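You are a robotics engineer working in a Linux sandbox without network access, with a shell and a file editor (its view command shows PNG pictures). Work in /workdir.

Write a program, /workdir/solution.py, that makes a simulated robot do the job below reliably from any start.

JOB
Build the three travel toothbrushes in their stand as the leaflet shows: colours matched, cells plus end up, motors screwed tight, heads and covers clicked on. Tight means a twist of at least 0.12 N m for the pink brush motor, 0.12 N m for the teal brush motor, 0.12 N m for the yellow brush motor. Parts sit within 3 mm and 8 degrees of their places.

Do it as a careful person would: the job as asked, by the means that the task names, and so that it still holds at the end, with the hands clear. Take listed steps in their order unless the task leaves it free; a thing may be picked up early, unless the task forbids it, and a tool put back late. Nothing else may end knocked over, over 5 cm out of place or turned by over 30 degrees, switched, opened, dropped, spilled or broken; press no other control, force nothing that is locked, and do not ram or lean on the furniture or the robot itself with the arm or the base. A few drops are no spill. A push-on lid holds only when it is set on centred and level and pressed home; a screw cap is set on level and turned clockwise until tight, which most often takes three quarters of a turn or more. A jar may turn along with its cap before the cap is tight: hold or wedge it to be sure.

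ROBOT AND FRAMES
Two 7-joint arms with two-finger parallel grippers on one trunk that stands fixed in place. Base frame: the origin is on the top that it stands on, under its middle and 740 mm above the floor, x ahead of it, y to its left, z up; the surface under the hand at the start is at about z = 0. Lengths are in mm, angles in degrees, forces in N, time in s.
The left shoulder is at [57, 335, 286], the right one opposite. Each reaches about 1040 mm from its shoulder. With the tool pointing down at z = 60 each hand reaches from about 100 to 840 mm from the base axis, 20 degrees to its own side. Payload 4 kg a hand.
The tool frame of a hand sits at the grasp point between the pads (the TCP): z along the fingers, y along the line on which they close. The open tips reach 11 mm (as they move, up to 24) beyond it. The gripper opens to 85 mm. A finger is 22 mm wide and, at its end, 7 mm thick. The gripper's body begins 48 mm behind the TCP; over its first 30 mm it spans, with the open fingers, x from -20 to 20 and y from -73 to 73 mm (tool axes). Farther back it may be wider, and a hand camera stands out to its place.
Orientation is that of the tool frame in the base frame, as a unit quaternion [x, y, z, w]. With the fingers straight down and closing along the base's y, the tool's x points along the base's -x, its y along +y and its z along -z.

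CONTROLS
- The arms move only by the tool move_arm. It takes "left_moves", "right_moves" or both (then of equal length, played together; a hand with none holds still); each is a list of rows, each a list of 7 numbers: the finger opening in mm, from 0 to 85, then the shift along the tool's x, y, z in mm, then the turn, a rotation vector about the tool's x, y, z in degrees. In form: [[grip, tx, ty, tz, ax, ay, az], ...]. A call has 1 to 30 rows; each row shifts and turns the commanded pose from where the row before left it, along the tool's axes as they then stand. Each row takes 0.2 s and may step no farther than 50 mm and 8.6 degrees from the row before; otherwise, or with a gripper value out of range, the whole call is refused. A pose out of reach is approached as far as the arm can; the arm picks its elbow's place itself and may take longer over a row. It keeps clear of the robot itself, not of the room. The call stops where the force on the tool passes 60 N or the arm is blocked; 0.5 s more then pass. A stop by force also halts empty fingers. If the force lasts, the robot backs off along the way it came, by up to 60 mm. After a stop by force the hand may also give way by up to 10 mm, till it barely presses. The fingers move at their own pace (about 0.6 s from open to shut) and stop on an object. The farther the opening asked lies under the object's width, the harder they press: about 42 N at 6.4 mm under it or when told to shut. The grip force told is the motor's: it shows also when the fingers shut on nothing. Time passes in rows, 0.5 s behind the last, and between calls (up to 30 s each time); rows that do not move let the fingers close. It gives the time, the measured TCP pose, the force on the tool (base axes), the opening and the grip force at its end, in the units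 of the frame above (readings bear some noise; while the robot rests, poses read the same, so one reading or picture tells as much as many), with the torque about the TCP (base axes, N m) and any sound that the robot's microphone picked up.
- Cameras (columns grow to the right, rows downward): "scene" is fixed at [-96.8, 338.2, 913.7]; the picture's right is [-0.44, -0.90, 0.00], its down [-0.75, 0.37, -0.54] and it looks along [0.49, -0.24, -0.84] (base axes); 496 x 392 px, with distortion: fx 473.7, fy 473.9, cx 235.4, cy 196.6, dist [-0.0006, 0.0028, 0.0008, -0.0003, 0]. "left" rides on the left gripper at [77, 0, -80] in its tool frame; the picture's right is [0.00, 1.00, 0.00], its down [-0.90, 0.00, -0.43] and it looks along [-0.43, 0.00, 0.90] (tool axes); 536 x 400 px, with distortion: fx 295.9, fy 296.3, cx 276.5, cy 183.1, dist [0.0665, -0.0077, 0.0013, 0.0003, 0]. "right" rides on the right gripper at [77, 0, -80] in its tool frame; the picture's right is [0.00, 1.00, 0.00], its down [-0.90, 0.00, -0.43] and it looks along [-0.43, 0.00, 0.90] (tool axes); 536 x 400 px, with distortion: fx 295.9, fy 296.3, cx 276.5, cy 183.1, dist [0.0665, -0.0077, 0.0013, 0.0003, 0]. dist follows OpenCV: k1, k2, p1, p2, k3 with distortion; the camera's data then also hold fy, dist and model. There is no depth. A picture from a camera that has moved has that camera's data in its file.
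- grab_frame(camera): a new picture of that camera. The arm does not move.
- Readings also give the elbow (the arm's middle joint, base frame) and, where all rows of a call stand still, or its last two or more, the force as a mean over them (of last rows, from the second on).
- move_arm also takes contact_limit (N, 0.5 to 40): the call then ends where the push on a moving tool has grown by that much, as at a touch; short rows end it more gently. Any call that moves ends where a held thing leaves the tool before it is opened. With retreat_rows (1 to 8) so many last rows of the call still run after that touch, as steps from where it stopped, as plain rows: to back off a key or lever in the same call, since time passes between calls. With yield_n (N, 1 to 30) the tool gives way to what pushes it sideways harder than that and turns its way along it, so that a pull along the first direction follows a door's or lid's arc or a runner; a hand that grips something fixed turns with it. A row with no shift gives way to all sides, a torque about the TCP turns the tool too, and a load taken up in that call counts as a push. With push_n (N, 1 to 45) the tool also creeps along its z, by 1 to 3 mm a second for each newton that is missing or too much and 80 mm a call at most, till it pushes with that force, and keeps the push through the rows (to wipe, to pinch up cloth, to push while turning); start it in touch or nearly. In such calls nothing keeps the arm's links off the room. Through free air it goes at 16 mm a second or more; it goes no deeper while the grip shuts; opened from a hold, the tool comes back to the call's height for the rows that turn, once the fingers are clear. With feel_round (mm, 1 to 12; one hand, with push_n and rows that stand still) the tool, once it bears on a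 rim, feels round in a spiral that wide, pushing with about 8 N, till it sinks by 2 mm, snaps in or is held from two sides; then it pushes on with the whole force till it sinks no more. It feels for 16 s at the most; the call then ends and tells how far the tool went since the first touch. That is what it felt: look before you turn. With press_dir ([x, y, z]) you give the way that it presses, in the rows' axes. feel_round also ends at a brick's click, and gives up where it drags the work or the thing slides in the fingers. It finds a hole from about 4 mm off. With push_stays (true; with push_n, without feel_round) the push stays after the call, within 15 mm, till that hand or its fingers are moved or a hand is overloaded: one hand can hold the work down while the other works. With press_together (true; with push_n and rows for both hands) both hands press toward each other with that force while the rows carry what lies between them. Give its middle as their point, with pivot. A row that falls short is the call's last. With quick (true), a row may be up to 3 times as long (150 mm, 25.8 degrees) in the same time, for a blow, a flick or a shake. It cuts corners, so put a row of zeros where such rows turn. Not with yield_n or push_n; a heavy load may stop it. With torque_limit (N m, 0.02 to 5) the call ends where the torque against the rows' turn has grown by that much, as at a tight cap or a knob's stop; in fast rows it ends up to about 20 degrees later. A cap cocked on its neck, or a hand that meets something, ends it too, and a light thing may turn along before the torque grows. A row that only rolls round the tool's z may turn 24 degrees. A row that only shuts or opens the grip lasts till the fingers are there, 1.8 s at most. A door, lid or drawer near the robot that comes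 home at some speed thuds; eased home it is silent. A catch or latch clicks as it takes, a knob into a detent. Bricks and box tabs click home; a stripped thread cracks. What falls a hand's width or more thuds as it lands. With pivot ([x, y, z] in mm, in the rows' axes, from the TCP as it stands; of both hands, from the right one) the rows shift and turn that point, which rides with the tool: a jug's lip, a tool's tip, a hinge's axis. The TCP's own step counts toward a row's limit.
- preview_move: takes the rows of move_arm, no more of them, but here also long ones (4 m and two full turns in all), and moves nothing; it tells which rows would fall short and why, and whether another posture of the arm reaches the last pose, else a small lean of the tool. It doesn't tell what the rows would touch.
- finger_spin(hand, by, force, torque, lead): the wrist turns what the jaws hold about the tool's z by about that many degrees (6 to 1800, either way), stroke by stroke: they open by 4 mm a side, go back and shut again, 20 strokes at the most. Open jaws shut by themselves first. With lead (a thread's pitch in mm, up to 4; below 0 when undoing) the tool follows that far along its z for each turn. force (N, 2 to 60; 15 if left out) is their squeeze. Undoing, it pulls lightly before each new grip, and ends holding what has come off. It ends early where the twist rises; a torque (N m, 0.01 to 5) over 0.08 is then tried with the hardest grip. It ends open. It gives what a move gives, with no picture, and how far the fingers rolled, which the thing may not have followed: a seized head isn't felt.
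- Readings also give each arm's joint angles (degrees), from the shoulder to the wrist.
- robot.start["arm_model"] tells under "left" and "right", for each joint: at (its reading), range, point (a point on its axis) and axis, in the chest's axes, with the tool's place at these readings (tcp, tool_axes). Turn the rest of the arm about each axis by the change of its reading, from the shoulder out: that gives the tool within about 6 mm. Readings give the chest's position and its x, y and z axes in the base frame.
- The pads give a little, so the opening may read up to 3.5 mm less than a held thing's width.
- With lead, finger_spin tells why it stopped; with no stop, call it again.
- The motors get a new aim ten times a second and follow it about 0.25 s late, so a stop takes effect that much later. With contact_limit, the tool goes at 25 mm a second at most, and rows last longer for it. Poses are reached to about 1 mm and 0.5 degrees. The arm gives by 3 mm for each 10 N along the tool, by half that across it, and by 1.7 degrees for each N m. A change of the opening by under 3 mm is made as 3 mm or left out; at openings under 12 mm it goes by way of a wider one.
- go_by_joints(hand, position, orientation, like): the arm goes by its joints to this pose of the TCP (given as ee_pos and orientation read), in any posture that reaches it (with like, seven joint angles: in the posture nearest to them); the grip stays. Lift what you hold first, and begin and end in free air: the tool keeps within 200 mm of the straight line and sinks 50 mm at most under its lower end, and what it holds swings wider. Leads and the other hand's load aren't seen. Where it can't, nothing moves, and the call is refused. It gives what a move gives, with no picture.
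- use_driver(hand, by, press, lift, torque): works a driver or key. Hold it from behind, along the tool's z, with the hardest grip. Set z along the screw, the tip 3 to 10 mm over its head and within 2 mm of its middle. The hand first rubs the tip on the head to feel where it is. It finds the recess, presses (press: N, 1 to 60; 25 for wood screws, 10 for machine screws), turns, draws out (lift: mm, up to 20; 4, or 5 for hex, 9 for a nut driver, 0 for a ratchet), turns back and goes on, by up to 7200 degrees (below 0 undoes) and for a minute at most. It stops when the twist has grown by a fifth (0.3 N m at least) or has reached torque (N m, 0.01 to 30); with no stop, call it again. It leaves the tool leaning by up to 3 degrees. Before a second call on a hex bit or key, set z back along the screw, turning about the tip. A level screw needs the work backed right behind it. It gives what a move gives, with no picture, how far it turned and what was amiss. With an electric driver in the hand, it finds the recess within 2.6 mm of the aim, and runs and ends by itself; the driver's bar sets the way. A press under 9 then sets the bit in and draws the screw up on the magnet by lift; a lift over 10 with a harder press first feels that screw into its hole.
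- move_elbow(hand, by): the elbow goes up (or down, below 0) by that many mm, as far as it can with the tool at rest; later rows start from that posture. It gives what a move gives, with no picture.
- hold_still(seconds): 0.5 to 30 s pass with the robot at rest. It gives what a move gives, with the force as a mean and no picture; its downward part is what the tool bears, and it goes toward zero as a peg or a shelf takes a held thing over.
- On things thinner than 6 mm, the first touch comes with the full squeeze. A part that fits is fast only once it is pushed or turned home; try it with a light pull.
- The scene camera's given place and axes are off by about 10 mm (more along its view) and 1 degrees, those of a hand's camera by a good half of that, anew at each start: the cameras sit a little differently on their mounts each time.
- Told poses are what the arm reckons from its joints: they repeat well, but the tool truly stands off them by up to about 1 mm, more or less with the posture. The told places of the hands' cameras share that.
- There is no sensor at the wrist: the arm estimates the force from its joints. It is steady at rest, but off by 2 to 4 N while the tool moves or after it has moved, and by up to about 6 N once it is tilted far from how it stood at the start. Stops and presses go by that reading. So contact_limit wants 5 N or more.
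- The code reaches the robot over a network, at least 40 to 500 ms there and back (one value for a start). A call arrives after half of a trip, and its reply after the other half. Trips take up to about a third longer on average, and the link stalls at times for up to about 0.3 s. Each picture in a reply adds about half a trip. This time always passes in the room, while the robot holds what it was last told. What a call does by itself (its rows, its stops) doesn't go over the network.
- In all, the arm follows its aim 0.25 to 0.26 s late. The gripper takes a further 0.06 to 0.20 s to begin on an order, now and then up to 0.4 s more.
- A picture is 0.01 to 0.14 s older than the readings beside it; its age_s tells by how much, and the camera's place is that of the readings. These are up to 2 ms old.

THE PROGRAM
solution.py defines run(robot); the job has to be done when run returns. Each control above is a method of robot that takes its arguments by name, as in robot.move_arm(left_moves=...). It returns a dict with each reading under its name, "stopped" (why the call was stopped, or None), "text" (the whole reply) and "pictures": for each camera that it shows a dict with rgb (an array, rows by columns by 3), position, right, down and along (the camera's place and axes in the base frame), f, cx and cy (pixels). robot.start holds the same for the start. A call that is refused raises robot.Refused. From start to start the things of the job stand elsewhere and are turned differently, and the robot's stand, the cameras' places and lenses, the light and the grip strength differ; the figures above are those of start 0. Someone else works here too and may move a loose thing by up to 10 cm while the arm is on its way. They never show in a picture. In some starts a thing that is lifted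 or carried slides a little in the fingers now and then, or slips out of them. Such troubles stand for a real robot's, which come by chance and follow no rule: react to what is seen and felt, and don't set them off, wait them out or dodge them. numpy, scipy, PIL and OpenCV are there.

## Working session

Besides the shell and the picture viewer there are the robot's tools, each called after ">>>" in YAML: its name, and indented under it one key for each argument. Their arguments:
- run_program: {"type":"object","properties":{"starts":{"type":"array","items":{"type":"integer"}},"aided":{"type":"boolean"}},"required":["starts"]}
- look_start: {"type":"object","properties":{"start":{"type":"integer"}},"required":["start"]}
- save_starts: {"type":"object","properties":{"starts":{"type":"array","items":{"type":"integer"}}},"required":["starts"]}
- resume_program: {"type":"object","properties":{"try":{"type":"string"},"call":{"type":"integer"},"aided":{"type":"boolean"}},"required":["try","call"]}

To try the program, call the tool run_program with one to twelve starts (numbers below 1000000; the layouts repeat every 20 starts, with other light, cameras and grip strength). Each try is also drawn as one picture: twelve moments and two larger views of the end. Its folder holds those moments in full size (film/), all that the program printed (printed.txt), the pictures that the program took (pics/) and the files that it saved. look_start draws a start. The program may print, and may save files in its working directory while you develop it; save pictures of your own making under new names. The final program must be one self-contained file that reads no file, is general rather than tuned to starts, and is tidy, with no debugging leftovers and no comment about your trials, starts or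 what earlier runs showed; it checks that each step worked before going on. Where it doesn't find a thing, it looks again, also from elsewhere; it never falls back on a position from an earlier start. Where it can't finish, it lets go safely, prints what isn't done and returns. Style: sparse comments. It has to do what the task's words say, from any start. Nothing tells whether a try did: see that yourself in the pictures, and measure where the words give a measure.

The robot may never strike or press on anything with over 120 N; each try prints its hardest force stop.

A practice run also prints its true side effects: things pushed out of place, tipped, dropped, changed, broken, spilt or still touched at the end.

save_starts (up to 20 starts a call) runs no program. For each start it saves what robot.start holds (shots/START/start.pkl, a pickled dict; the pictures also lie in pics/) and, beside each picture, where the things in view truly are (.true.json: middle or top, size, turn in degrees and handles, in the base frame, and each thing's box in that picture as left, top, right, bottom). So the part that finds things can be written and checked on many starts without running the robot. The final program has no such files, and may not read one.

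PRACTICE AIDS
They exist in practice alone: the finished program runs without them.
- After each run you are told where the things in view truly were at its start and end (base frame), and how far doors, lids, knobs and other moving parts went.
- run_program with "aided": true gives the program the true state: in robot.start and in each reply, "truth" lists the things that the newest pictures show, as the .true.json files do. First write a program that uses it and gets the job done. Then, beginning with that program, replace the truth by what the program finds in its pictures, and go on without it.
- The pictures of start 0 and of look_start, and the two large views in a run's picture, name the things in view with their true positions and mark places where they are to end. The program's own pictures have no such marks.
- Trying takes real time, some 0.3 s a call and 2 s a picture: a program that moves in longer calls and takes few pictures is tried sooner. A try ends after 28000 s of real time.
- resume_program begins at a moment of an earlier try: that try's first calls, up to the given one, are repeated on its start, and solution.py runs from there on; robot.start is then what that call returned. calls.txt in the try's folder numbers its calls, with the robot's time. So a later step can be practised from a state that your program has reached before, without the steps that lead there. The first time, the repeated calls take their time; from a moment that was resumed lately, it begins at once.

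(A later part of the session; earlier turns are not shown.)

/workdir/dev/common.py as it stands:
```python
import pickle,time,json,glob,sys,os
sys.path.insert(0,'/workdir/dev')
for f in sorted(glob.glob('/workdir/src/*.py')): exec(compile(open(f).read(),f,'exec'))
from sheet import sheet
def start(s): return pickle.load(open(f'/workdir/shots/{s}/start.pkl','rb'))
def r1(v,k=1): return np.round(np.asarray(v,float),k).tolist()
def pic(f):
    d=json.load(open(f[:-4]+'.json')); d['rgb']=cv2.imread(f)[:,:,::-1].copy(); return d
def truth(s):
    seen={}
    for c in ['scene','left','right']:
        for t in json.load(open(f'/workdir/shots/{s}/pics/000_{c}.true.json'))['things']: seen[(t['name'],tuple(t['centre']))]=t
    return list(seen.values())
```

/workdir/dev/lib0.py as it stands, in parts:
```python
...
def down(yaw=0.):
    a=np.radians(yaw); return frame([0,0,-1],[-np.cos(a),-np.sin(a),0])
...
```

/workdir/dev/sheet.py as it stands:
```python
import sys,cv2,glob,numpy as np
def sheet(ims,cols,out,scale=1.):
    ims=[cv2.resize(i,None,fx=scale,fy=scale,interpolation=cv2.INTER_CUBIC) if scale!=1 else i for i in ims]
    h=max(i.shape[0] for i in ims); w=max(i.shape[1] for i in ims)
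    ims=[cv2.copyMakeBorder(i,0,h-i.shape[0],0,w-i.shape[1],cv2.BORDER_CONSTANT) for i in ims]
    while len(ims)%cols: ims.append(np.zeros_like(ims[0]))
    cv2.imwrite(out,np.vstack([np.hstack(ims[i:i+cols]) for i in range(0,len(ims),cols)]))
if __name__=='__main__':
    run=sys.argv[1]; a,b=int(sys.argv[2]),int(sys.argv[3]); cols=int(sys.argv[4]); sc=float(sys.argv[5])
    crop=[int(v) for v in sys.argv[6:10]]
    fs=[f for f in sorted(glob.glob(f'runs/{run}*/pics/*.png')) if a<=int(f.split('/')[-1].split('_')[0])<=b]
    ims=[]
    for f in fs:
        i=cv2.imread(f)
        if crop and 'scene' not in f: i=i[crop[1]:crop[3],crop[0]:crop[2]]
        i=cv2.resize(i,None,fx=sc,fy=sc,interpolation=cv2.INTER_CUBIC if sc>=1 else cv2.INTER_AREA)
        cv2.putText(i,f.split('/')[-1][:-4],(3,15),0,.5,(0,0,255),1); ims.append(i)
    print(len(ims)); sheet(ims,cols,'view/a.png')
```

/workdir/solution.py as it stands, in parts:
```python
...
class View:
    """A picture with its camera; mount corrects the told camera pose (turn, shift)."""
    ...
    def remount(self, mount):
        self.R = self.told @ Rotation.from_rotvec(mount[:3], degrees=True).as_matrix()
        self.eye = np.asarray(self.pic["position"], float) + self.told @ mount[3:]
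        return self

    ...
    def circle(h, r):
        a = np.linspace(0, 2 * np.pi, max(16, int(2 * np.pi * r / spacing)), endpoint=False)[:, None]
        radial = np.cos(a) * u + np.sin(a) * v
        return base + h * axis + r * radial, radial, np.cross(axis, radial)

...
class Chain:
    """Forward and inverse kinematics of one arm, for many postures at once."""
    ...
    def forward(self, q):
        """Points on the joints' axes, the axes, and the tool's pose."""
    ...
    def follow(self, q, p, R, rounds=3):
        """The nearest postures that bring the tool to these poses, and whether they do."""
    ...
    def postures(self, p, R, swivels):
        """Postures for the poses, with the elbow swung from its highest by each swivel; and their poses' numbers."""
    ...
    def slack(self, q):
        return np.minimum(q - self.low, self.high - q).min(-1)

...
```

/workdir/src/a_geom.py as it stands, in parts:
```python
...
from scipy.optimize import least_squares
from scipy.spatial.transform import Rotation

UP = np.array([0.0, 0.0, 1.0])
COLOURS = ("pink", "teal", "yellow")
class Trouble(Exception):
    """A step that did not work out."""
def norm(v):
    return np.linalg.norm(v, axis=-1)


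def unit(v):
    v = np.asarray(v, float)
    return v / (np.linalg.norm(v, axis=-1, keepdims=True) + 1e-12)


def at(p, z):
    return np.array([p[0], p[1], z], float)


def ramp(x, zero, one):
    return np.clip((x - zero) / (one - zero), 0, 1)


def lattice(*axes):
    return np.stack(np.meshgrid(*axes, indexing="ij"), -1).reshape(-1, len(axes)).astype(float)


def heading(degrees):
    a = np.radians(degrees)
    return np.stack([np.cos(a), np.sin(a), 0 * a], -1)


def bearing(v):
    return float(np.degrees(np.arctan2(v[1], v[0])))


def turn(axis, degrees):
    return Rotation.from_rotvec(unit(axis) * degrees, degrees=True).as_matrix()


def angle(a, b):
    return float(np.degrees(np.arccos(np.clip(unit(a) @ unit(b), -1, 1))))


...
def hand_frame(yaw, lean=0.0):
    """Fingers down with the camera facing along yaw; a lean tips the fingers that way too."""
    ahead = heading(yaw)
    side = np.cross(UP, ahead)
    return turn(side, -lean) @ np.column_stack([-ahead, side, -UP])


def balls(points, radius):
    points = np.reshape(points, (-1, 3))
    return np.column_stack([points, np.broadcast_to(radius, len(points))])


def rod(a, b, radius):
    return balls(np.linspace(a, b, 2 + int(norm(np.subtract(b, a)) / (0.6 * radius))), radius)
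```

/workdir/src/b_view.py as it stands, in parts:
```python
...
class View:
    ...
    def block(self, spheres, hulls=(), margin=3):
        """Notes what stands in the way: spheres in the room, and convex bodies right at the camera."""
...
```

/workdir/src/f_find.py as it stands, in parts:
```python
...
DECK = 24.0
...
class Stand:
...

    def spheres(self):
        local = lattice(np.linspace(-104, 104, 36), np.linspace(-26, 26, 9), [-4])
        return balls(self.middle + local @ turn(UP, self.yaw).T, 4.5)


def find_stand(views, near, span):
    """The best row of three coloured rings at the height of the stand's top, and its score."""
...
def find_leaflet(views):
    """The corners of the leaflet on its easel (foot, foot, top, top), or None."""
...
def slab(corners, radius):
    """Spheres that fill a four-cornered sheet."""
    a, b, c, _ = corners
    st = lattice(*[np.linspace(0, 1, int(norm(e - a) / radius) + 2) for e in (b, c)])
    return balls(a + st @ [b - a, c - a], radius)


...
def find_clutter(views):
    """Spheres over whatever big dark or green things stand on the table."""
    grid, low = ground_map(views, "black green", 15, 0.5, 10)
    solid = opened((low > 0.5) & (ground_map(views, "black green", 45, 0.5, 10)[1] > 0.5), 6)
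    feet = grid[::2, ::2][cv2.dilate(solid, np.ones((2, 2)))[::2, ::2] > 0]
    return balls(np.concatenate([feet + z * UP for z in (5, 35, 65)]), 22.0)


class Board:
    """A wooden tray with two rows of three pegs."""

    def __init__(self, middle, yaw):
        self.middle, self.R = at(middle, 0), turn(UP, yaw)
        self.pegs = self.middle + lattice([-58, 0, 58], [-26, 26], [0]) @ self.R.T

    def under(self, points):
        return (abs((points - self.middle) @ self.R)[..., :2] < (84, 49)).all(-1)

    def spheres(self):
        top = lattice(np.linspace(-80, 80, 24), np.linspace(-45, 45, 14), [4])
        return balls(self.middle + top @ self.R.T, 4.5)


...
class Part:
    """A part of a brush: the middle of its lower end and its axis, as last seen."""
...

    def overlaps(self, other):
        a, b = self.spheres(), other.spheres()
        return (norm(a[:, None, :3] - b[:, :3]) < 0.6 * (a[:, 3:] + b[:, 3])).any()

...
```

```bash
cd /workdir && sed -i 's/^from scipy.spatial.transform import Rotation/from scipy.spatial.distance import cdist\nfrom scipy.spatial.transform import Rotation/' src/a_geom.py && cat > src/e_body.py <<'E'


# ---------------------------------------------------------------- the robot's body

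CAMERA = np.array([77.0, 0.0, -80.0])
LINK = 50.0
PARKED = np.array([8.0, -5.0, 0.0, 60.0, 0.0, 105.0, 90.0])
MARGINS = np.array([0.0, 1.0, 3.0, 3.0, 4.0, 4.0, 5.0, 5.0, 5.0])


def tip_reach(width):
    """How far the fingertips stand beyond the TCP."""
    return np.sqrt(57.0 ** 2 - (width / 2 - 5.5) ** 2) - 32.8


def hand_boxes(width):
    """The half of the hand on the tool's +y side, as boxes: low and high x, y and z."""
    tip, y = tip_reach(width), width / 2
    return np.array([
        [(-11, 11), (y, y + 8), (tip - 20, tip)],
        [(-12, 12), (y, y + 15), (tip - 38, tip - 20)],
        [(-14, 14), (y + 3, y + 32), (tip - 60, tip - 38)],
        [(-20, 20), (y + 6, max(66, y + 32)), (-52, tip - 60)],
        [(-20, 20), (0, 73), (-105, -48)],
        [(-40, 40), (0, 45), (-160, -78)],
        [(60, 102), (0, 15), (-112, -72)],
        [(30, 90), (0, 8), (-145, -100)],
        [(0, 90), (0, 46), (-170, -140)],
    ], float)


def finger_corners(width):
    corners = np.array([lattice(*box) for box in hand_boxes(width)[:3]])
    return np.concatenate([corners, corners * [1, -1, 1]])


def mast():
    """The post between the arms."""
    foot = [circle(np.zeros(3), UP, z, 39, 24)[0] for z in (12, 30)]
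    plate = lattice(np.linspace(-101, 57, 18), np.linspace(-22, 22, 6), [94])
    return np.vstack([balls(foot, 12.0), balls([0, 0, 55], 42.0), balls(plate, 10.0),
                      rod((-8, 0, 100), (-200, 0, 900), 22.0)])


def link_points(chain, q):
    """Points along the middle of the upper arm, the forearm and the wrist."""
    points, _, tcp, tool = chain.forward(q)
    joints = [np.broadcast_to(chain.shoulder, tcp.shape), points[:, 3], points[:, 5], tcp - 170 * tool[:, :, 2]]
    return np.concatenate([np.linspace(a, b, n + 1, axis=1)[:, 1:] for a, b, n in zip(joints, joints[1:], (9, 7, 3))], 1)


def hand_gaps(p, R, width, load, spheres, walls, most=40.0):
    """For poses of a hand with its load: the gap to spheres and walls, and its lowest point's height."""
    boxes = hand_boxes(width)
    middles, halves, radii = boxes.mean(2), np.diff(boxes)[..., 0] / 2, MARGINS
    if load is not None:
        held = load.spheres()[::2]
        held[:, 1] = abs(held[:, 1])
        middles, halves = np.vstack([middles, held[:, :3]]), np.vstack([halves, 0 * held[:, :3]])
        radii = np.r_[radii, held[:, 3]]

    def farthest(direction):
        d = direction @ R
        d[:, 1] = abs(d[:, 1])
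        return p @ direction + (d @ middles.T + abs(d) @ halves.T + radii).max(1)

    gap = np.min([np.full(len(p), most)] + [offset - farthest(normal) for normal, offset in walls], 0)
    i, j = np.nonzero(cdist(p - 55 * R[:, :, 2], spheres[:, :3]) - spheres[:, 3] < 150 + most)
    local = np.einsum("nk,nkl->nl", spheres[j, :3] - p[i], R[i]).astype(np.float32)
    local[:, 1] = abs(local[:, 1])
    pairs = np.full(len(i), np.inf, np.float32)
    for middle, half, radius in zip(np.float32(middles), np.float32(halves), np.float32(radii)):
        out = np.maximum(abs(local - middle) - half, 0)
        pairs = np.minimum(pairs, np.sqrt(np.einsum("nk,nk->n", out, out)) - radius)
    np.minimum.at(gap, i, pairs - spheres[j, 3])
    return gap, -farthest(-UP)
E
cat > src/g_arm.py <<'E'


# ---------------------------------------------------------------- the room and the arms in it

class Room:
    """All that is known to stand around the robot. Until it has been looked at, a low ceiling of things is assumed."""

    def __init__(self):
        self.fixtures = mast()
        self.walls = []
        self.headroom = 310.0
        self.stand = None
        self.boards, self.loose, self.arms = [], [], []
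        self.brushes = {colour: [] for colour in COLOURS}

    def floor(self, points):
        z = np.zeros(len(points))
        for board in self.boards:
            z[board.under(points)] = Board.top
        z[self.stand.under(points)] = DECK
        return z

    def parts(self):
        return self.loose + [part for brush in self.brushes.values() for part in brush]

    def tall(self, arm, skip=()):
        """Spheres round what may stand in the way of an arm or its view: all but the stand and the boards."""
        return np.vstack([self.fixtures] + [other.spheres() for other in self.arms if other is not arm]
                         + [part.spheres() for part in self.parts() if part not in skip])

    def spheres(self, arm, skip=()):
        pegs = [rod(at(peg, 8), at(peg, 15), 10.5) for board in self.boards for peg in board.pegs
                if all(norm((peg - part.base)[:2]) > 12 for part in skip)]
        flat = [thing.spheres() for thing in self.boards + [self.stand] if thing]
        return np.vstack([self.tall(arm, skip), arm.column] + pegs + flat)


class Arm:
    """One arm: its readings, the pose that it was last told, and ways to move it safely."""

    def __init__(self, robot, side, room, readings):
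        self.robot, self.side, self.room, self.readings = robot, side, room, readings
        self.chain = Chain(robot.start, side)
        self.column = rod(at(self.chain.shoulder, 0), self.chain.shoulder, LINK)
        self.mount = np.zeros(6)
        self.load = None
        self.grip = min(85.0, self.width)
        self.aim = self.p, self.R

    p = property(lambda self: np.array(self.readings[self.side + "_ee_pos"]))
    R = property(lambda self: Rotation.from_quat(self.readings[self.side + "_orientation"]).as_matrix())
    q = property(lambda self: np.array(self.readings[self.side + "_joint angles"]))
    width = property(lambda self: self.readings[self.side + "_grip_width"])
    force = property(lambda self: np.array(self.readings[self.side + "_contact_force"]))
    moment = property(lambda self: np.array(self.readings[self.side + "_moment"]))

    def spheres(self):
        hand = self.p + np.array([(0, 0, 0), (0, 30, -60), (0, -30, -60), (50, 0, -90), (45, 0, -140)]) @ self.R.T
        return np.vstack([self.column, balls(link_points(self.chain, self.q[None]), LINK), balls(hand, 58.0)])

    def note(self, reply, may_stop=False):
        self.readings.update(reply)
        if reply["stopped"]:
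            self.aim = self.p, self.R
        if self.load is not None and "left the tool" in reply["text"]:
            self.load = None
            raise Trouble("the part slipped out of the fingers")
        if reply["stopped"] and not may_stop:
            raise Trouble(f"the {self.side} arm was stopped: {reply['stopped']}")
        return bool(reply["stopped"])

    # ---- short moves

    def play(self, steps, **limits):
        """Runs steps (shift, turn) in the tool's axes; tells whether one of the limits ended them."""
        for k in range(0, len(steps), 30):
            rows = [[float(self.grip)] + [float(v) for v in step] for step in steps[k:k + 30]]
            reply = self.robot.move_arm(**{self.side + "_moves": rows}, **limits)
            for row in rows:
                p, R = self.aim
                self.aim = p + R @ row[1:4], R @ Rotation.from_rotvec(row[4:], degrees=True).as_matrix()
            if self.note(reply, may_stop=bool(limits)):
                return True
        return False

    def slide(self, p, R=None, step=25.0, rest=2, **limits):
        p0, R0 = self.aim
        swing = Rotation.from_matrix(R0.T @ (R0 if R is None else R)).as_rotvec(degrees=True)
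        n = int(max(norm(p - p0) / step, norm(swing) / 7)) + 1
        steps = [np.r_[(p - p0) @ R0 @ turn(swing, norm(swing) * k / n), swing] / n for k in range(n)]
        return self.play(steps + [np.zeros(6)] * rest, **limits)

    def jaws(self, width):
        self.grip = width
        self.play([np.zeros(6)])

    def rise(self):
        """Straight up, until the hand and its load are above the things near it."""
        heights = np.arange(0, 250, 10.0)
        p, R = self.aim
        gap, low = self.hand_gaps(p + np.outer(heights, UP), np.tile(R, (len(heights), 1, 1)))
        free = np.minimum(gap, low - self.room.headroom)
        if free[0] < 6:
            self.slide(p + heights[np.minimum(free, 12).argmax()] * UP, step=18, rest=0)

    # ---- clearances and postures

    def hand_gaps(self, p, R, width=None, load=None, skip=(), most=40.0):
        return hand_gaps(p, R, self.width if width is None else width, load or self.load,
                         self.room.spheres(self, skip), self.room.walls, most)

    def link_gaps(self, q):
        points = link_points(self.chain, q)
        spheres = self.room.tall(self)
        spheres = spheres[spheres[:, 2] + spheres[:, 3] > points[..., 2].min() - LINK - 40]
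        gaps = [(cdist(points[:, k], spheres[:, :3]) - spheres[:, 3]).min(1) - 8 for k in range(points.shape[1])]
        gaps += [offset - (points @ normal).max(1) for normal, offset in self.room.walls]
        return np.min(gaps + [points[..., 2].min(1) - 30], 0) - LINK

    def lifted(self, q, height):
        """The postures that these become when the tool goes straight up, and whether it can."""
        _, _, p, R = self.chain.forward(q)
        for share in np.linspace(0, 1, int(np.max(height) / 50) + 2)[1:]:
            q, good = self.chain.follow(q, p + np.outer(share * height, UP), R, rounds=2)
        return q, good & (self.chain.slack(q) > 3) & (q[:, 5] > 8)

    def options(self, p, R, cost, near, hover=0.0, least=0.0, pull=0.006, **hand):
        """Safe postures for these poses, best first, as (cost, posture, pose's number).

        The postures are those at hover above the poses, from where the hand can come straight down.
        """
        hover = np.broadcast_to(hover, len(p))
        gap, live = np.full(len(p), 14.0), np.arange(len(p))
        for share in (0, 0.15, 0.35, 0.65, 1) if hover.any() else (0,):
            here, low = self.hand_gaps(p[live] + np.outer(share * hover[live], UP), R[live], most=14.0, **hand)
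            gap[live] = np.minimum(gap[live], here)
            live = live[(gap[live] > 0) & (low > least)]
            if not len(live):
                return []
        q, k = self.chain.postures(p[live], R[live], np.arange(-75, 76, 15.0))
        good = (self.chain.slack(q) > 5) & (q[:, 5] > 12)
        q, k = q[good], live[k[good]]
        if not len(q):
            return []
        tight = np.minimum(q - self.chain.low, self.chain.high - q)
        cost = (cost[k] + 3 * (1 - gap[k] / 14) ** 2 + pull * norm(q - near) + (ramp(tight, 20, 0) ** 2).sum(1)
                + ramp(q[:, 5], 35, 10) + ramp(q[:, 1], 5, -25) + (q[:, 2] / 90) ** 2)
        found = []
        for chunk in np.array_split(np.argsort(cost), len(q) // 250 + 1):
            above, good = self.lifted(q[chunk], hover[k[chunk]])
            links = np.minimum(self.link_gaps(q[chunk]), self.link_gaps(above))
            total = cost[chunk] + ramp(links, 20, 0)
            found += [(total[n], above[n], k[chunk[n]]) for n in np.nonzero(good & (links > 0))[0]]
            if len(found) > 200:
                break
        return sorted(found, key=lambda option: option[0])

    # ---- long moves

    def route(self, goal):
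        """Postures to go by, straight in the joints, that keep the arm and its load clear."""
        def gaps(q):
            gap, low = self.hand_gaps(*self.chain.forward(q)[2:], most=30.0)
            return np.min([gap, low - self.room.headroom, self.link_gaps(q) + 15], 0)

        start, legs = self.q, {}
        need = min(4.0, *gaps(np.array([start, goal]))) - 1.5

        def cost(stops):
            total = 0.0
            for a, b in zip(stops, stops[1:]):
                key = a.tobytes() + b.tobytes()
                if key not in legs:
                    gap = gaps(np.linspace(a, b, int(norm(b - a) / 2.5) + 2))
                    legs[key] = np.inf if gap.min() < need else 15 + norm(b - a) + 25 * (ramp(gap, 30, 0) ** 2).sum()
                total += legs[key]
                if total == np.inf:
                    break
            return total

        def raised(q):
            above, good = self.lifted(np.tile(q, (3, 1)), np.array([50.0, 130.0, 260.0]))
            return [[]] + [[a] for a in above[good]]

        ways = [[start, goal]]
        if cost(ways[0]) > 45 + norm(goal - start):
            ends = list(itertools.product(raised(start), raised(goal)))
            ways = [[start] + a + b + [goal] for a, b in ends]
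            rng = np.random.default_rng(0)
            while min(map(cost, ways)) == np.inf and len(ways) < 150:
                a, b = ends[rng.integers(len(ends))]
                via = (start + goal) / 2 + rng.uniform() * (PARKED - (start + goal) / 2) * [1, 1, 1, 1, 1, 1, 0]
                ways.append([start] + a + [np.clip(via + rng.normal(0, 12, 7), self.chain.low + 8, self.chain.high - 8)] + b + [goal])
        best = min(ways, key=cost)
        if cost(best) == np.inf:
            raise Trouble(f"the {self.side} arm finds no clear way")
        return best[1:]

    def leg(self, q, splits=3):
        _, _, path, tools = self.chain.forward(np.linspace(self.q, q, 16))
        stray = norm(path - np.linspace(path[0], path[-1], 16)).max()
        if not splits or (stray < 140 and path[:, 2].min() > min(path[0, 2], path[-1, 2]) - 30):
            try:
                reply = self.robot.go_by_joints(hand=self.side, position=path[-1].tolist(), like=q.tolist(),
                                                orientation=Rotation.from_matrix(tools[-1]).as_quat().tolist())
                self.aim = path[-1], tools[-1]
                self.note(reply)
                return
            except self.robot.Refused as refusal:
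                if not splits:
                    raise Trouble(f"the {self.side} arm can't go there: {refusal}")
        self.leg((self.q + q) / 2, splits - 1)
        self.leg(q, splits - 1)

    def travel(self, goal):
        if abs(self.q - goal).max() > 0.5:
            self.rise()
            for q in self.route(goal):
                self.leg(q)

    def park(self):
        if abs(self.q - PARKED).max() > 12:
            self.travel(PARKED)

    # ---- looking

    def look(self, skip=(), at_load=False):
        """A picture, with what hides the parts in skip (or the load) marked in it."""
        view = View(self.robot.grab_frame(camera=self.side)["pictures"][self.side], self.mount)
        view.arm = self
        view.hulls = list(self.p + finger_corners(self.width) @ self.R.T)
        if self.load is not None and not at_load:
            held = self.load.moved(self.p, self.R)
            view.hulls += [np.vstack([circle(held.base, held.axis, h, max(r0, r1) + 1, 12)[0] for h in (h0, h1)])
                           for h0, r0, h1, r1, _ in held.shape.cones]
        view.robot = np.vstack([self.column] + [arm.spheres() for arm in self.room.arms if arm is not self])
        return view.block(np.zeros((0, 4)) if at_load else self.room.tall(self, skip), view.hulls)

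    def viewpoints(self, target, skip, near, ranges=(175, 240), slant=28.0, size=16.0):
        """Safe postures from which a point is in clear view, best first, with the line of sight of each."""
        rays = unit([(-0.25, 0, 1), (-0.25, 0.42, 1), (-0.25, -0.42, 1)])
        if self.load is not None:
            held = self.load.spheres()
            clear = (norm(np.cross(held[:, None, :3] - CAMERA, rays)) - held[:, 3:]).min(0)
            rays = rays[clear >= min(size, clear.max()) - 1]
        else:
            rays = rays[:1]
        frames = np.array([hand_frame(yaw, lean) for yaw in range(0, 360, 15) for lean in (-15, 0, 15, 30, 45)])
        f, r, d = lattice(range(len(frames)), range(len(rays)), ranges).astype(int).T
        R = frames[f]
        sight = np.einsum("nkl,nl->nk", R, rays[r])
        eye = target - d[:, None] * sight
        tall = self.room.tall(self, skip)
        tall = tall[norm(tall[:, :3] - target) < max(ranges) + 60]
        offset = tall[:, :3] - target
        along = np.clip(-sight @ offset.T, 0, d[:, None])
        miss = np.sqrt(np.maximum((offset ** 2).sum(1) + along * (along + 2 * sight @ offset.T), 0)) - tall[:, 3]
        cost = (4 * ramp(miss.min(1, initial=99), size, -4) + ((np.degrees(np.arccos(-sight[:, 2])) - slant) / 22) ** 2
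                + (d - ranges[0]) / 90)
        found = self.options(eye - R @ CAMERA, R, cost, near, least=self.room.headroom + 8)
        return [(c, q, sight[k]) for c, q, k in found]

    def inspect(self, target, skip, near=None, **how):
        """Two pictures of a point from different sides, the last from close to the posture near."""
        found = self.viewpoints(target, skip, self.q if near is None else near, **how)
        if not found:
            raise Trouble(f"the {self.side} hand gets no view of the place")
        _, q, sight = found[0]
        other = min(found, key=lambda o: o[0] + 0.004 * norm(o[1] - q) + 5 * ramp(angle(o[2], sight), 42, 10))[1]
        views = []
        for goal in (q, other) if near is None else (other, q):
            self.travel(goal)
            self.play([np.zeros(6)] * 2)
            views.append(self.look(skip))
        return views
E
python3 - <<'E'
s=open('/workdir/src/f_find.py').read()
s=s.replace('''    def spheres(self):
        local = lattice(np.linspace(-104''','''    def under(self, points):
        return (abs((points - self.middle) @ turn(UP, self.yaw))[..., :2] < (108, 30)).all(-1)

    def spheres(self):
        local = lattice(np.linspace(-104''')
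s=s.replace('''three pegs."""
''','''three pegs."""
    top = 8.0
''')
s=s.replace('''    def overlaps(self, other):''','''    def moved(self, p, R):
        return Part(self.kind, self.colour, p + R @ self.base, R @ self.axis)

    def overlaps(self, other):''')
open('/workdir/src/f_find.py','w').write(s)
E
cat > src/h_job.py <<'E'


# ---------------------------------------------------------------- the job

# Places and headings from which the left hand surveys the table; the right hand takes their mirror images.
LOOKOUTS = ((580, 130, 0), (580, 190, -90), (430, 130, 180), (200, 200, 180), (230, 220, -90), (330, 250, 90),
            (300, 150, 0))


class Job:
    def __init__(self, robot):
        self.room, readings = Room(), dict(robot.start)
        self.arms = self.room.arms = [Arm(robot, side, self.room, readings) for side in ("left", "right")]
        self.arm = self.arms[0]
        self.surveys = 0
        body = np.vstack([arm.spheres() for arm in self.arms])
        for normal, least in (((0, 1, 0), 400), ((0, -1, 0), 400), ((1, 0, 0), 720)):
            self.room.walls.append((np.array(normal, float), max(least, (body[:, :3] @ normal + body[:, 3]).max())))

    def use(self, arm):
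        for other in self.arms:
            if other is not arm:
                other.park()
        self.arm = arm
        return arm

    def survey(self):
        """Pictures of the whole table from both hands; each survey looks from other places."""
        rng, views = np.random.default_rng(self.surveys), []
        for arm in sorted(self.arms, key=lambda a: a is not self.arm):
            self.use(arm).jaws(85)
            sign = np.sign(arm.chain.shoulder[1])
            left = list(np.array(LOOKOUTS) + bool(self.surveys) * rng.uniform(-1, 1, (len(LOOKOUTS), 3)) * (70, 70, 35))
            while left:
                poses = [(n, (x, sign * y, 400 + up), hand_frame(sign * yaw + off, lean), abs(off) / 20 + up / 60 + abs(lean) / 15)
                         for n, (x, y, yaw) in enumerate(left) for off in (-20, 0, 20) for up in (0, 50) for lean in (0, 15)]
                numbers, p, R, cost = map(np.array, zip(*poses))
                found = arm.options(p, R, cost, arm.q, least=self.room.headroom, pull=0.02)
                if not found:
                    break
                left.pop(numbers[found[0][2]])
                arm.travel(found[0][1])
                arm.play([np.zeros(6)] * 2)
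                views.append(arm.look())
        self.surveys += 1
        return views

    def mask(self, views, *spheres):
        for view in views:
            view.remount(view.arm.mount).block(np.vstack((view.robot,) + spheres), view.hulls, margin=8)

    def furnish(self, views):
        """Finds the leaflet, the wall behind it and the clutter."""
        room = self.room
        self.mask(views, mast())
        leaflet = find_leaflet(views)
        if leaflet is None:
            raise Trouble("the leaflet isn't to be seen")
        sheet = slab(leaflet - 9 * unit(np.cross(leaflet[1] - leaflet[0], leaflet[2] - leaflet[0])) * np.sign(np.cross(leaflet[1] - leaflet[0], leaflet[2] - leaflet[0])[2]), 12.0)
        self.mask(views, mast(), sheet)
        room.fixtures = np.vstack([mast(), sheet, find_clutter(views)])
        back = heading(90.0 * round(bearing(leaflet[2] - leaflet[0]) / 90))
        room.walls = [(back, max((leaflet @ back).max() + 30, 400))]
        room.leaflet = leaflet  # dev

    def calibrate(self, arm, views):
        """Looks at the stand from all round to learn how the hand's camera sits."""
        room, taken, close = self.room, [], []
        self.use(arm)
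        for ranges, slant in (((170, 220), 12), ((250,), 45)) * 3:
            found = arm.viewpoints(room.stand.middle, (), arm.q, ranges, slant, size=40)
            if found:
                frames = arm.chain.forward(np.array([q for _, q, _ in found]))[3]
                alike = sum(np.maximum(frames[:, :, 1] @ y, 0) ** 2 for y in taken + [np.zeros(3)])
                k = np.argmin([c for c, _, _ in found] + 4 * alike)
                taken.append(frames[k, :, 1])
                arm.travel(found[k][1])
                arm.play([np.zeros(6)] * 2)
                close.append(arm.look())
        self.close += close  # dev
        mount, stand, misfit = calibrate([v for v in views if v.arm is arm] + close, room.stand, arm.mount)
        note(arm.side, 'mount', r1(mount, 2), r1(stand.middle, 2), r1(stand.yaw), round(misfit, 2))  # dev
        arm.mount, room.stand = mount, stand

    def prepare(self):
        room = self.room
        self.close = []  # dev
        for arm in self.arms:
            arm.slide(at(arm.p, 400), rest=0)
        views = self.views = self.survey()
        self.mask(views, mast())
        score, room.stand = max((find_stand([view], (380, 0), 380) for view in views), key=lambda found: found[0])
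        for arm in self.arms:
            arm.mount, stand, misfit = calibrate([v for v in views if v.arm is arm], room.stand, arm.mount)
            note(arm.side, 'coarse', r1(arm.mount, 2), r1(stand.middle, 2), round(misfit, 2))  # dev
        self.furnish(views)
        note('leaflet', r1(room.leaflet, 0), room.walls)  # dev
        room.headroom = 100.0
        for arm in self.arms[::-1]:
            self.calibrate(arm, views)
E
cat > dev/hooks.py <<'E'


import pickle, time, traceback
def r1(v, k=1): return np.round(np.asarray(v, float), k).tolist()
STATE = {}
def note(*a): print(f"[{STATE.get('t', 0):.0f}|{time.process_time():.0f}]", *a)
class Spy:
    def __init__(s, robot): s.r = robot; s.start = robot.start; s.Refused = robot.Refused; s.n = 0; s.pics = []; STATE['spy'] = s; s.last = robot.start; s.truth = {}
    def __getattr__(s, name):
        def call(**kw):
            try: o = getattr(s.r, name)(**kw)
            except s.Refused as e: note('REFUSED', name, e); raise
            s.n += 1
            if name == 'grab_frame':
                p = dict(o['pictures'][kw['camera']], side=kw['camera'], truth=o.get('truth'), n=s.n,
                         read={k: v for k, v in s.last.items() if k not in ('text', 'truth', 'pictures', 'arm_model')})
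                s.pics.append(p)
            else:
                s.last = o; STATE['t'] = o['t']
                extra = [x[:150] for x in o['text'].split('\n') if not x.startswith(('left_', 'right_', 'chest', 't:', 'left joints', 'right joints', 'stops so', 'hardest'))]
                if extra: note('call', s.n, name, extra)
            return o
        return call
E
cat > dev/build.sh <<'E'
#!/bin/bash
cd /workdir; cat src/[a-h]*.py dev/hooks.py - > solution.py
E
chmod +x dev/build.sh; cat > /tmp/s.py <<'E'
exec(open('dev/common.py').read())
st=start(0)
for side in ('left','right'):
    ch=Chain(st,side); P,A,t,R=ch.forward(PARKED[None]); print(r1(P[0,[3,5]],0),r1(t,0),r1(R[0],2))
E
python3 /tmp/s.py; dev/build.sh <<'E'
def run(robot):
    spy=Spy(robot); job=Job(spy)
    try: job.prepare()
    except Exception: traceback.print_exc()
    note('calls',spy.n,'pics',len(spy.pics))
    pickle.dump(spy.pics,open('shots.pkl','wb'))
E
```

```text
[[24.0, 340.0, 705.0], [278.0, 298.0, 885.0]] [[383.0, 283.0, 595.0]] [[-0.14, -0.93, 0.34], [-0.99, 0.13, -0.05], [-0.0, -0.34, -0.94]]
[[24.0, -340.0, 705.0], [278.0, -298.0, 885.0]] [[383.0, -283.0, 595.0]] [[-0.14, 0.93, 0.34], [0.99, 0.13, 0.05], [0.0, 0.34, -0.94]]
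```

>>> run_program:
  starts: [0,3]
  aided: true

```text
start 0: the program ran to its end; ended at 190 s after 85 calls; force stops 0; side effects: none; picture: runs/021_start0/film.png
truly, at the start (base frame, mm): stone toothbrush stand middle [438.0, 73.0, 12.0], turned -4.0 degrees; pink brush handle middle [448.0, -1.0, 29.0], turned -146.0 degrees; battery cell middle [650.0, 126.0, 25.0], turned -49.0 degrees; black seal ring middle [718.0, 16.0, 19.0], turned 180.0 degrees; teal brush handle middle [481.0, -85.0, 29.0], turned 86.0 degrees; battery cell middle [646.0, -23.0, 33.0], turned 38.0 degrees; black seal ring middle [660.0, 16.0, 19.0], turned 180.0 degrees; yellow brush handle middle [748.0, 95.0, 29.0], turned 164.0 degrees; battery cell middle [589.0, 147.0, 25.0], turned -99.0 degrees; black seal ring middle [602.0, 16.0, 19.0], turned 180.0 degrees; pink brush motor middle [221.0, 206.0, 13.0], turned 139.0 degrees; pink brush head middle [174.0, 29.0, 42.0], turned -173.0 degrees; pink brush cover middle [320.0, -32.0, 13.0], turned 78.0 degrees; teal brush motor middle [111.0, 159.0, 13.0], turned -26.0 degrees; teal brush head middle [117.0, 22.0, 42.0], turned -173.0 degrees; teal brush cover middle [406.0, -56.0, 13.0], turned -7.0 degrees
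truly, at the end (base frame, mm): stone toothbrush stand middle [438.0, 73.0, 12.0], turned -4.0 degrees; pink brush handle middle [448.0, -1.0, 29.0], turned -146.0 degrees; teal brush handle middle [481.0, -85.0, 29.0], turned 86.0 degrees; battery cell middle [646.0, -23.0, 33.0], turned 38.0 degrees; battery cell middle [589.0, 147.0, 25.0], turned -99.0 degrees; black seal ring middle [602.0, 16.0, 19.0], turned 180.0 degrees; pink brush motor middle [221.0, 206.0, 13.0], turned 139.0 degrees; pink brush head middle [174.0, 29.0, 42.0], turned -173.0 degrees; pink brush cover middle [320.0, -32.0, 13.0], turned 78.0 degrees; teal brush motor middle [111.0, 159.0, 13.0], turned -26.0 degrees; teal brush head middle [117.0, 22.0, 42.0], turned -173.0 degrees; teal brush cover middle [406.0, -56.0, 13.0], turned -7.0 degrees; yellow brush motor middle [144.0, -121.0, 13.0], turned 136.0 degrees; yellow brush head middle [232.0, 37.0, 42.0], turned -173.0 degrees; yellow brush cover middle [55.0, -151.0, 13.0], turned 172.0 degrees; cell board middle [660.0, -10.0, 12.0], turned -180.0 degrees
[96|4] left coarse [-0.49, -0.58, -0.0, -2.12, -2.08, -1.08] [438.22, 74.05, 23.99] 1.05
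[96|4] right coarse [-0.04, -0.36, 0.24, -5.58, 0.43, -0.32] [437.41, 72.5, 24.0] 0.62
[96|5] leaflet [[246.0, -173.0, 0.0], [695.0, -206.0, 0.0], [234.0, -335.0, 283.0], [683.0, -368.0, 283.0]] [(array([ 6.123234e-17, -1.000000e+00, -0.000000e+00]), 400)]
[135|7] right mount [-0.07, -0.32, 0.31, -6.24, 0.32, -0.77] [437.66, 72.29, 24.46] 176.3 0.49
[189|9] left mount [-0.85, -0.62, -0.05, -1.59, -4.99, -1.48] [438.35, 73.79, 24.48] 176.5 0.83
[189|9] calls 85 pics 26

start 3: the program ran to its end; ended at 205 s after 85 calls; force stops 0; side effects: none; picture: runs/021_start3/film.png
truly, at the start (base frame, mm): stone toothbrush stand middle [365.0, -114.0, 12.0], turned 0.0 degrees; pink brush handle middle [-46.0, -131.0, 29.0], turned 94.0 degrees; battery cell middle [128.0, 167.0, 25.0], turned 80.0 degrees; black seal ring middle [94.0, -98.0, 19.0], turned 1.0 degrees; teal brush handle middle [413.0, 113.0, 29.0], turned -8.0 degrees; battery cell middle [172.0, -38.0, 33.0], turned 159.0 degrees; black seal ring middle [152.0, -97.0, 19.0], turned 1.0 degrees; yellow brush handle middle [525.0, -192.0, 29.0], turned -78.0 degrees; battery cell middle [371.0, 46.0, 25.0], turned 142.0 degrees; black seal ring middle [210.0, -95.0, 19.0], turned 1.0 degrees; pink brush motor middle [594.0, -109.0, 13.0], turned 168.0 degrees; pink brush head middle [646.0, -26.0, 42.0], turned 1.0 degrees; pink brush cover middle [649.0, -113.0, 13.0], turned 49.0 degrees; teal brush motor middle [795.0, 81.0, 13.0], turned -161.0 degrees; teal brush head middle [704.0, -25.0, 42.0], turned 1.0 degrees; teal brush cover middle [646.0, -209.0, 13.0], turned 16.0 degrees
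truly, at the end (base frame, mm): stone toothbrush stand middle [365.0, -114.0, 12.0], turned 0.0 degrees; battery cell middle [128.0, 167.0, 25.0], turned 80.0 degrees; black seal ring middle [94.0, -98.0, 19.0], turned 1.0 degrees; teal brush handle middle [413.0, 113.0, 29.0], turned -8.0 degrees; battery cell middle [172.0, -38.0, 33.0], turned 159.0 degrees; black seal ring middle [152.0, -97.0, 19.0], turned 1.0 degrees; yellow brush handle middle [525.0, -192.0, 29.0], turned -78.0 degrees; battery cell middle [371.0, 46.0, 25.0], turned 142.0 degrees; black seal ring middle [210.0, -95.0, 19.0], turned 1.0 degrees; pink brush motor middle [594.0, -109.0, 13.0], turned 168.0 degrees; pink brush head middle [646.0, -26.0, 42.0], turned 1.0 degrees; pink brush cover middle [649.0, -113.0, 13.0], turned 49.0 degrees; teal brush motor middle [795.0, 81.0, 13.0], turned -161.0 degrees; teal brush head middle [704.0, -25.0, 42.0], turned 1.0 degrees; teal brush cover middle [646.0, -209.0, 13.0], turned 16.0 degrees; yellow brush motor middle [438.0, 18.0, 13.0], turned 150.0 degrees
[104|4] left coarse [-0.1, -0.13, -0.19, -2.22, -0.02, 4.6] [365.82, -113.63, 24.01] 0.9
[104|4] right coarse [0.3, -0.37, 0.31, 3.68, 5.42, 6.53] [365.55, -114.11, 24.01] 0.7
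[104|5] leaflet [[693.0, 200.0, 0.0], [244.0, 169.0, 0.0], [682.0, 362.0, 284.0], [233.0, 332.0, 284.0]] [(array([6.123234e-17, 1.000000e+00, 0.000000e+00]), 400)]
[149|7] right mount [-0.06, -0.26, 0.32, 2.79, 2.58, 5.85] [365.33, -114.21, 24.23] 0.4 0.59
[205|9] left mount [-0.11, -0.1, -0.11, -2.73, -0.17, 4.53] [365.47, -113.9, 23.98] 0.4 0.59
[205|9] calls 85 pics 26
```

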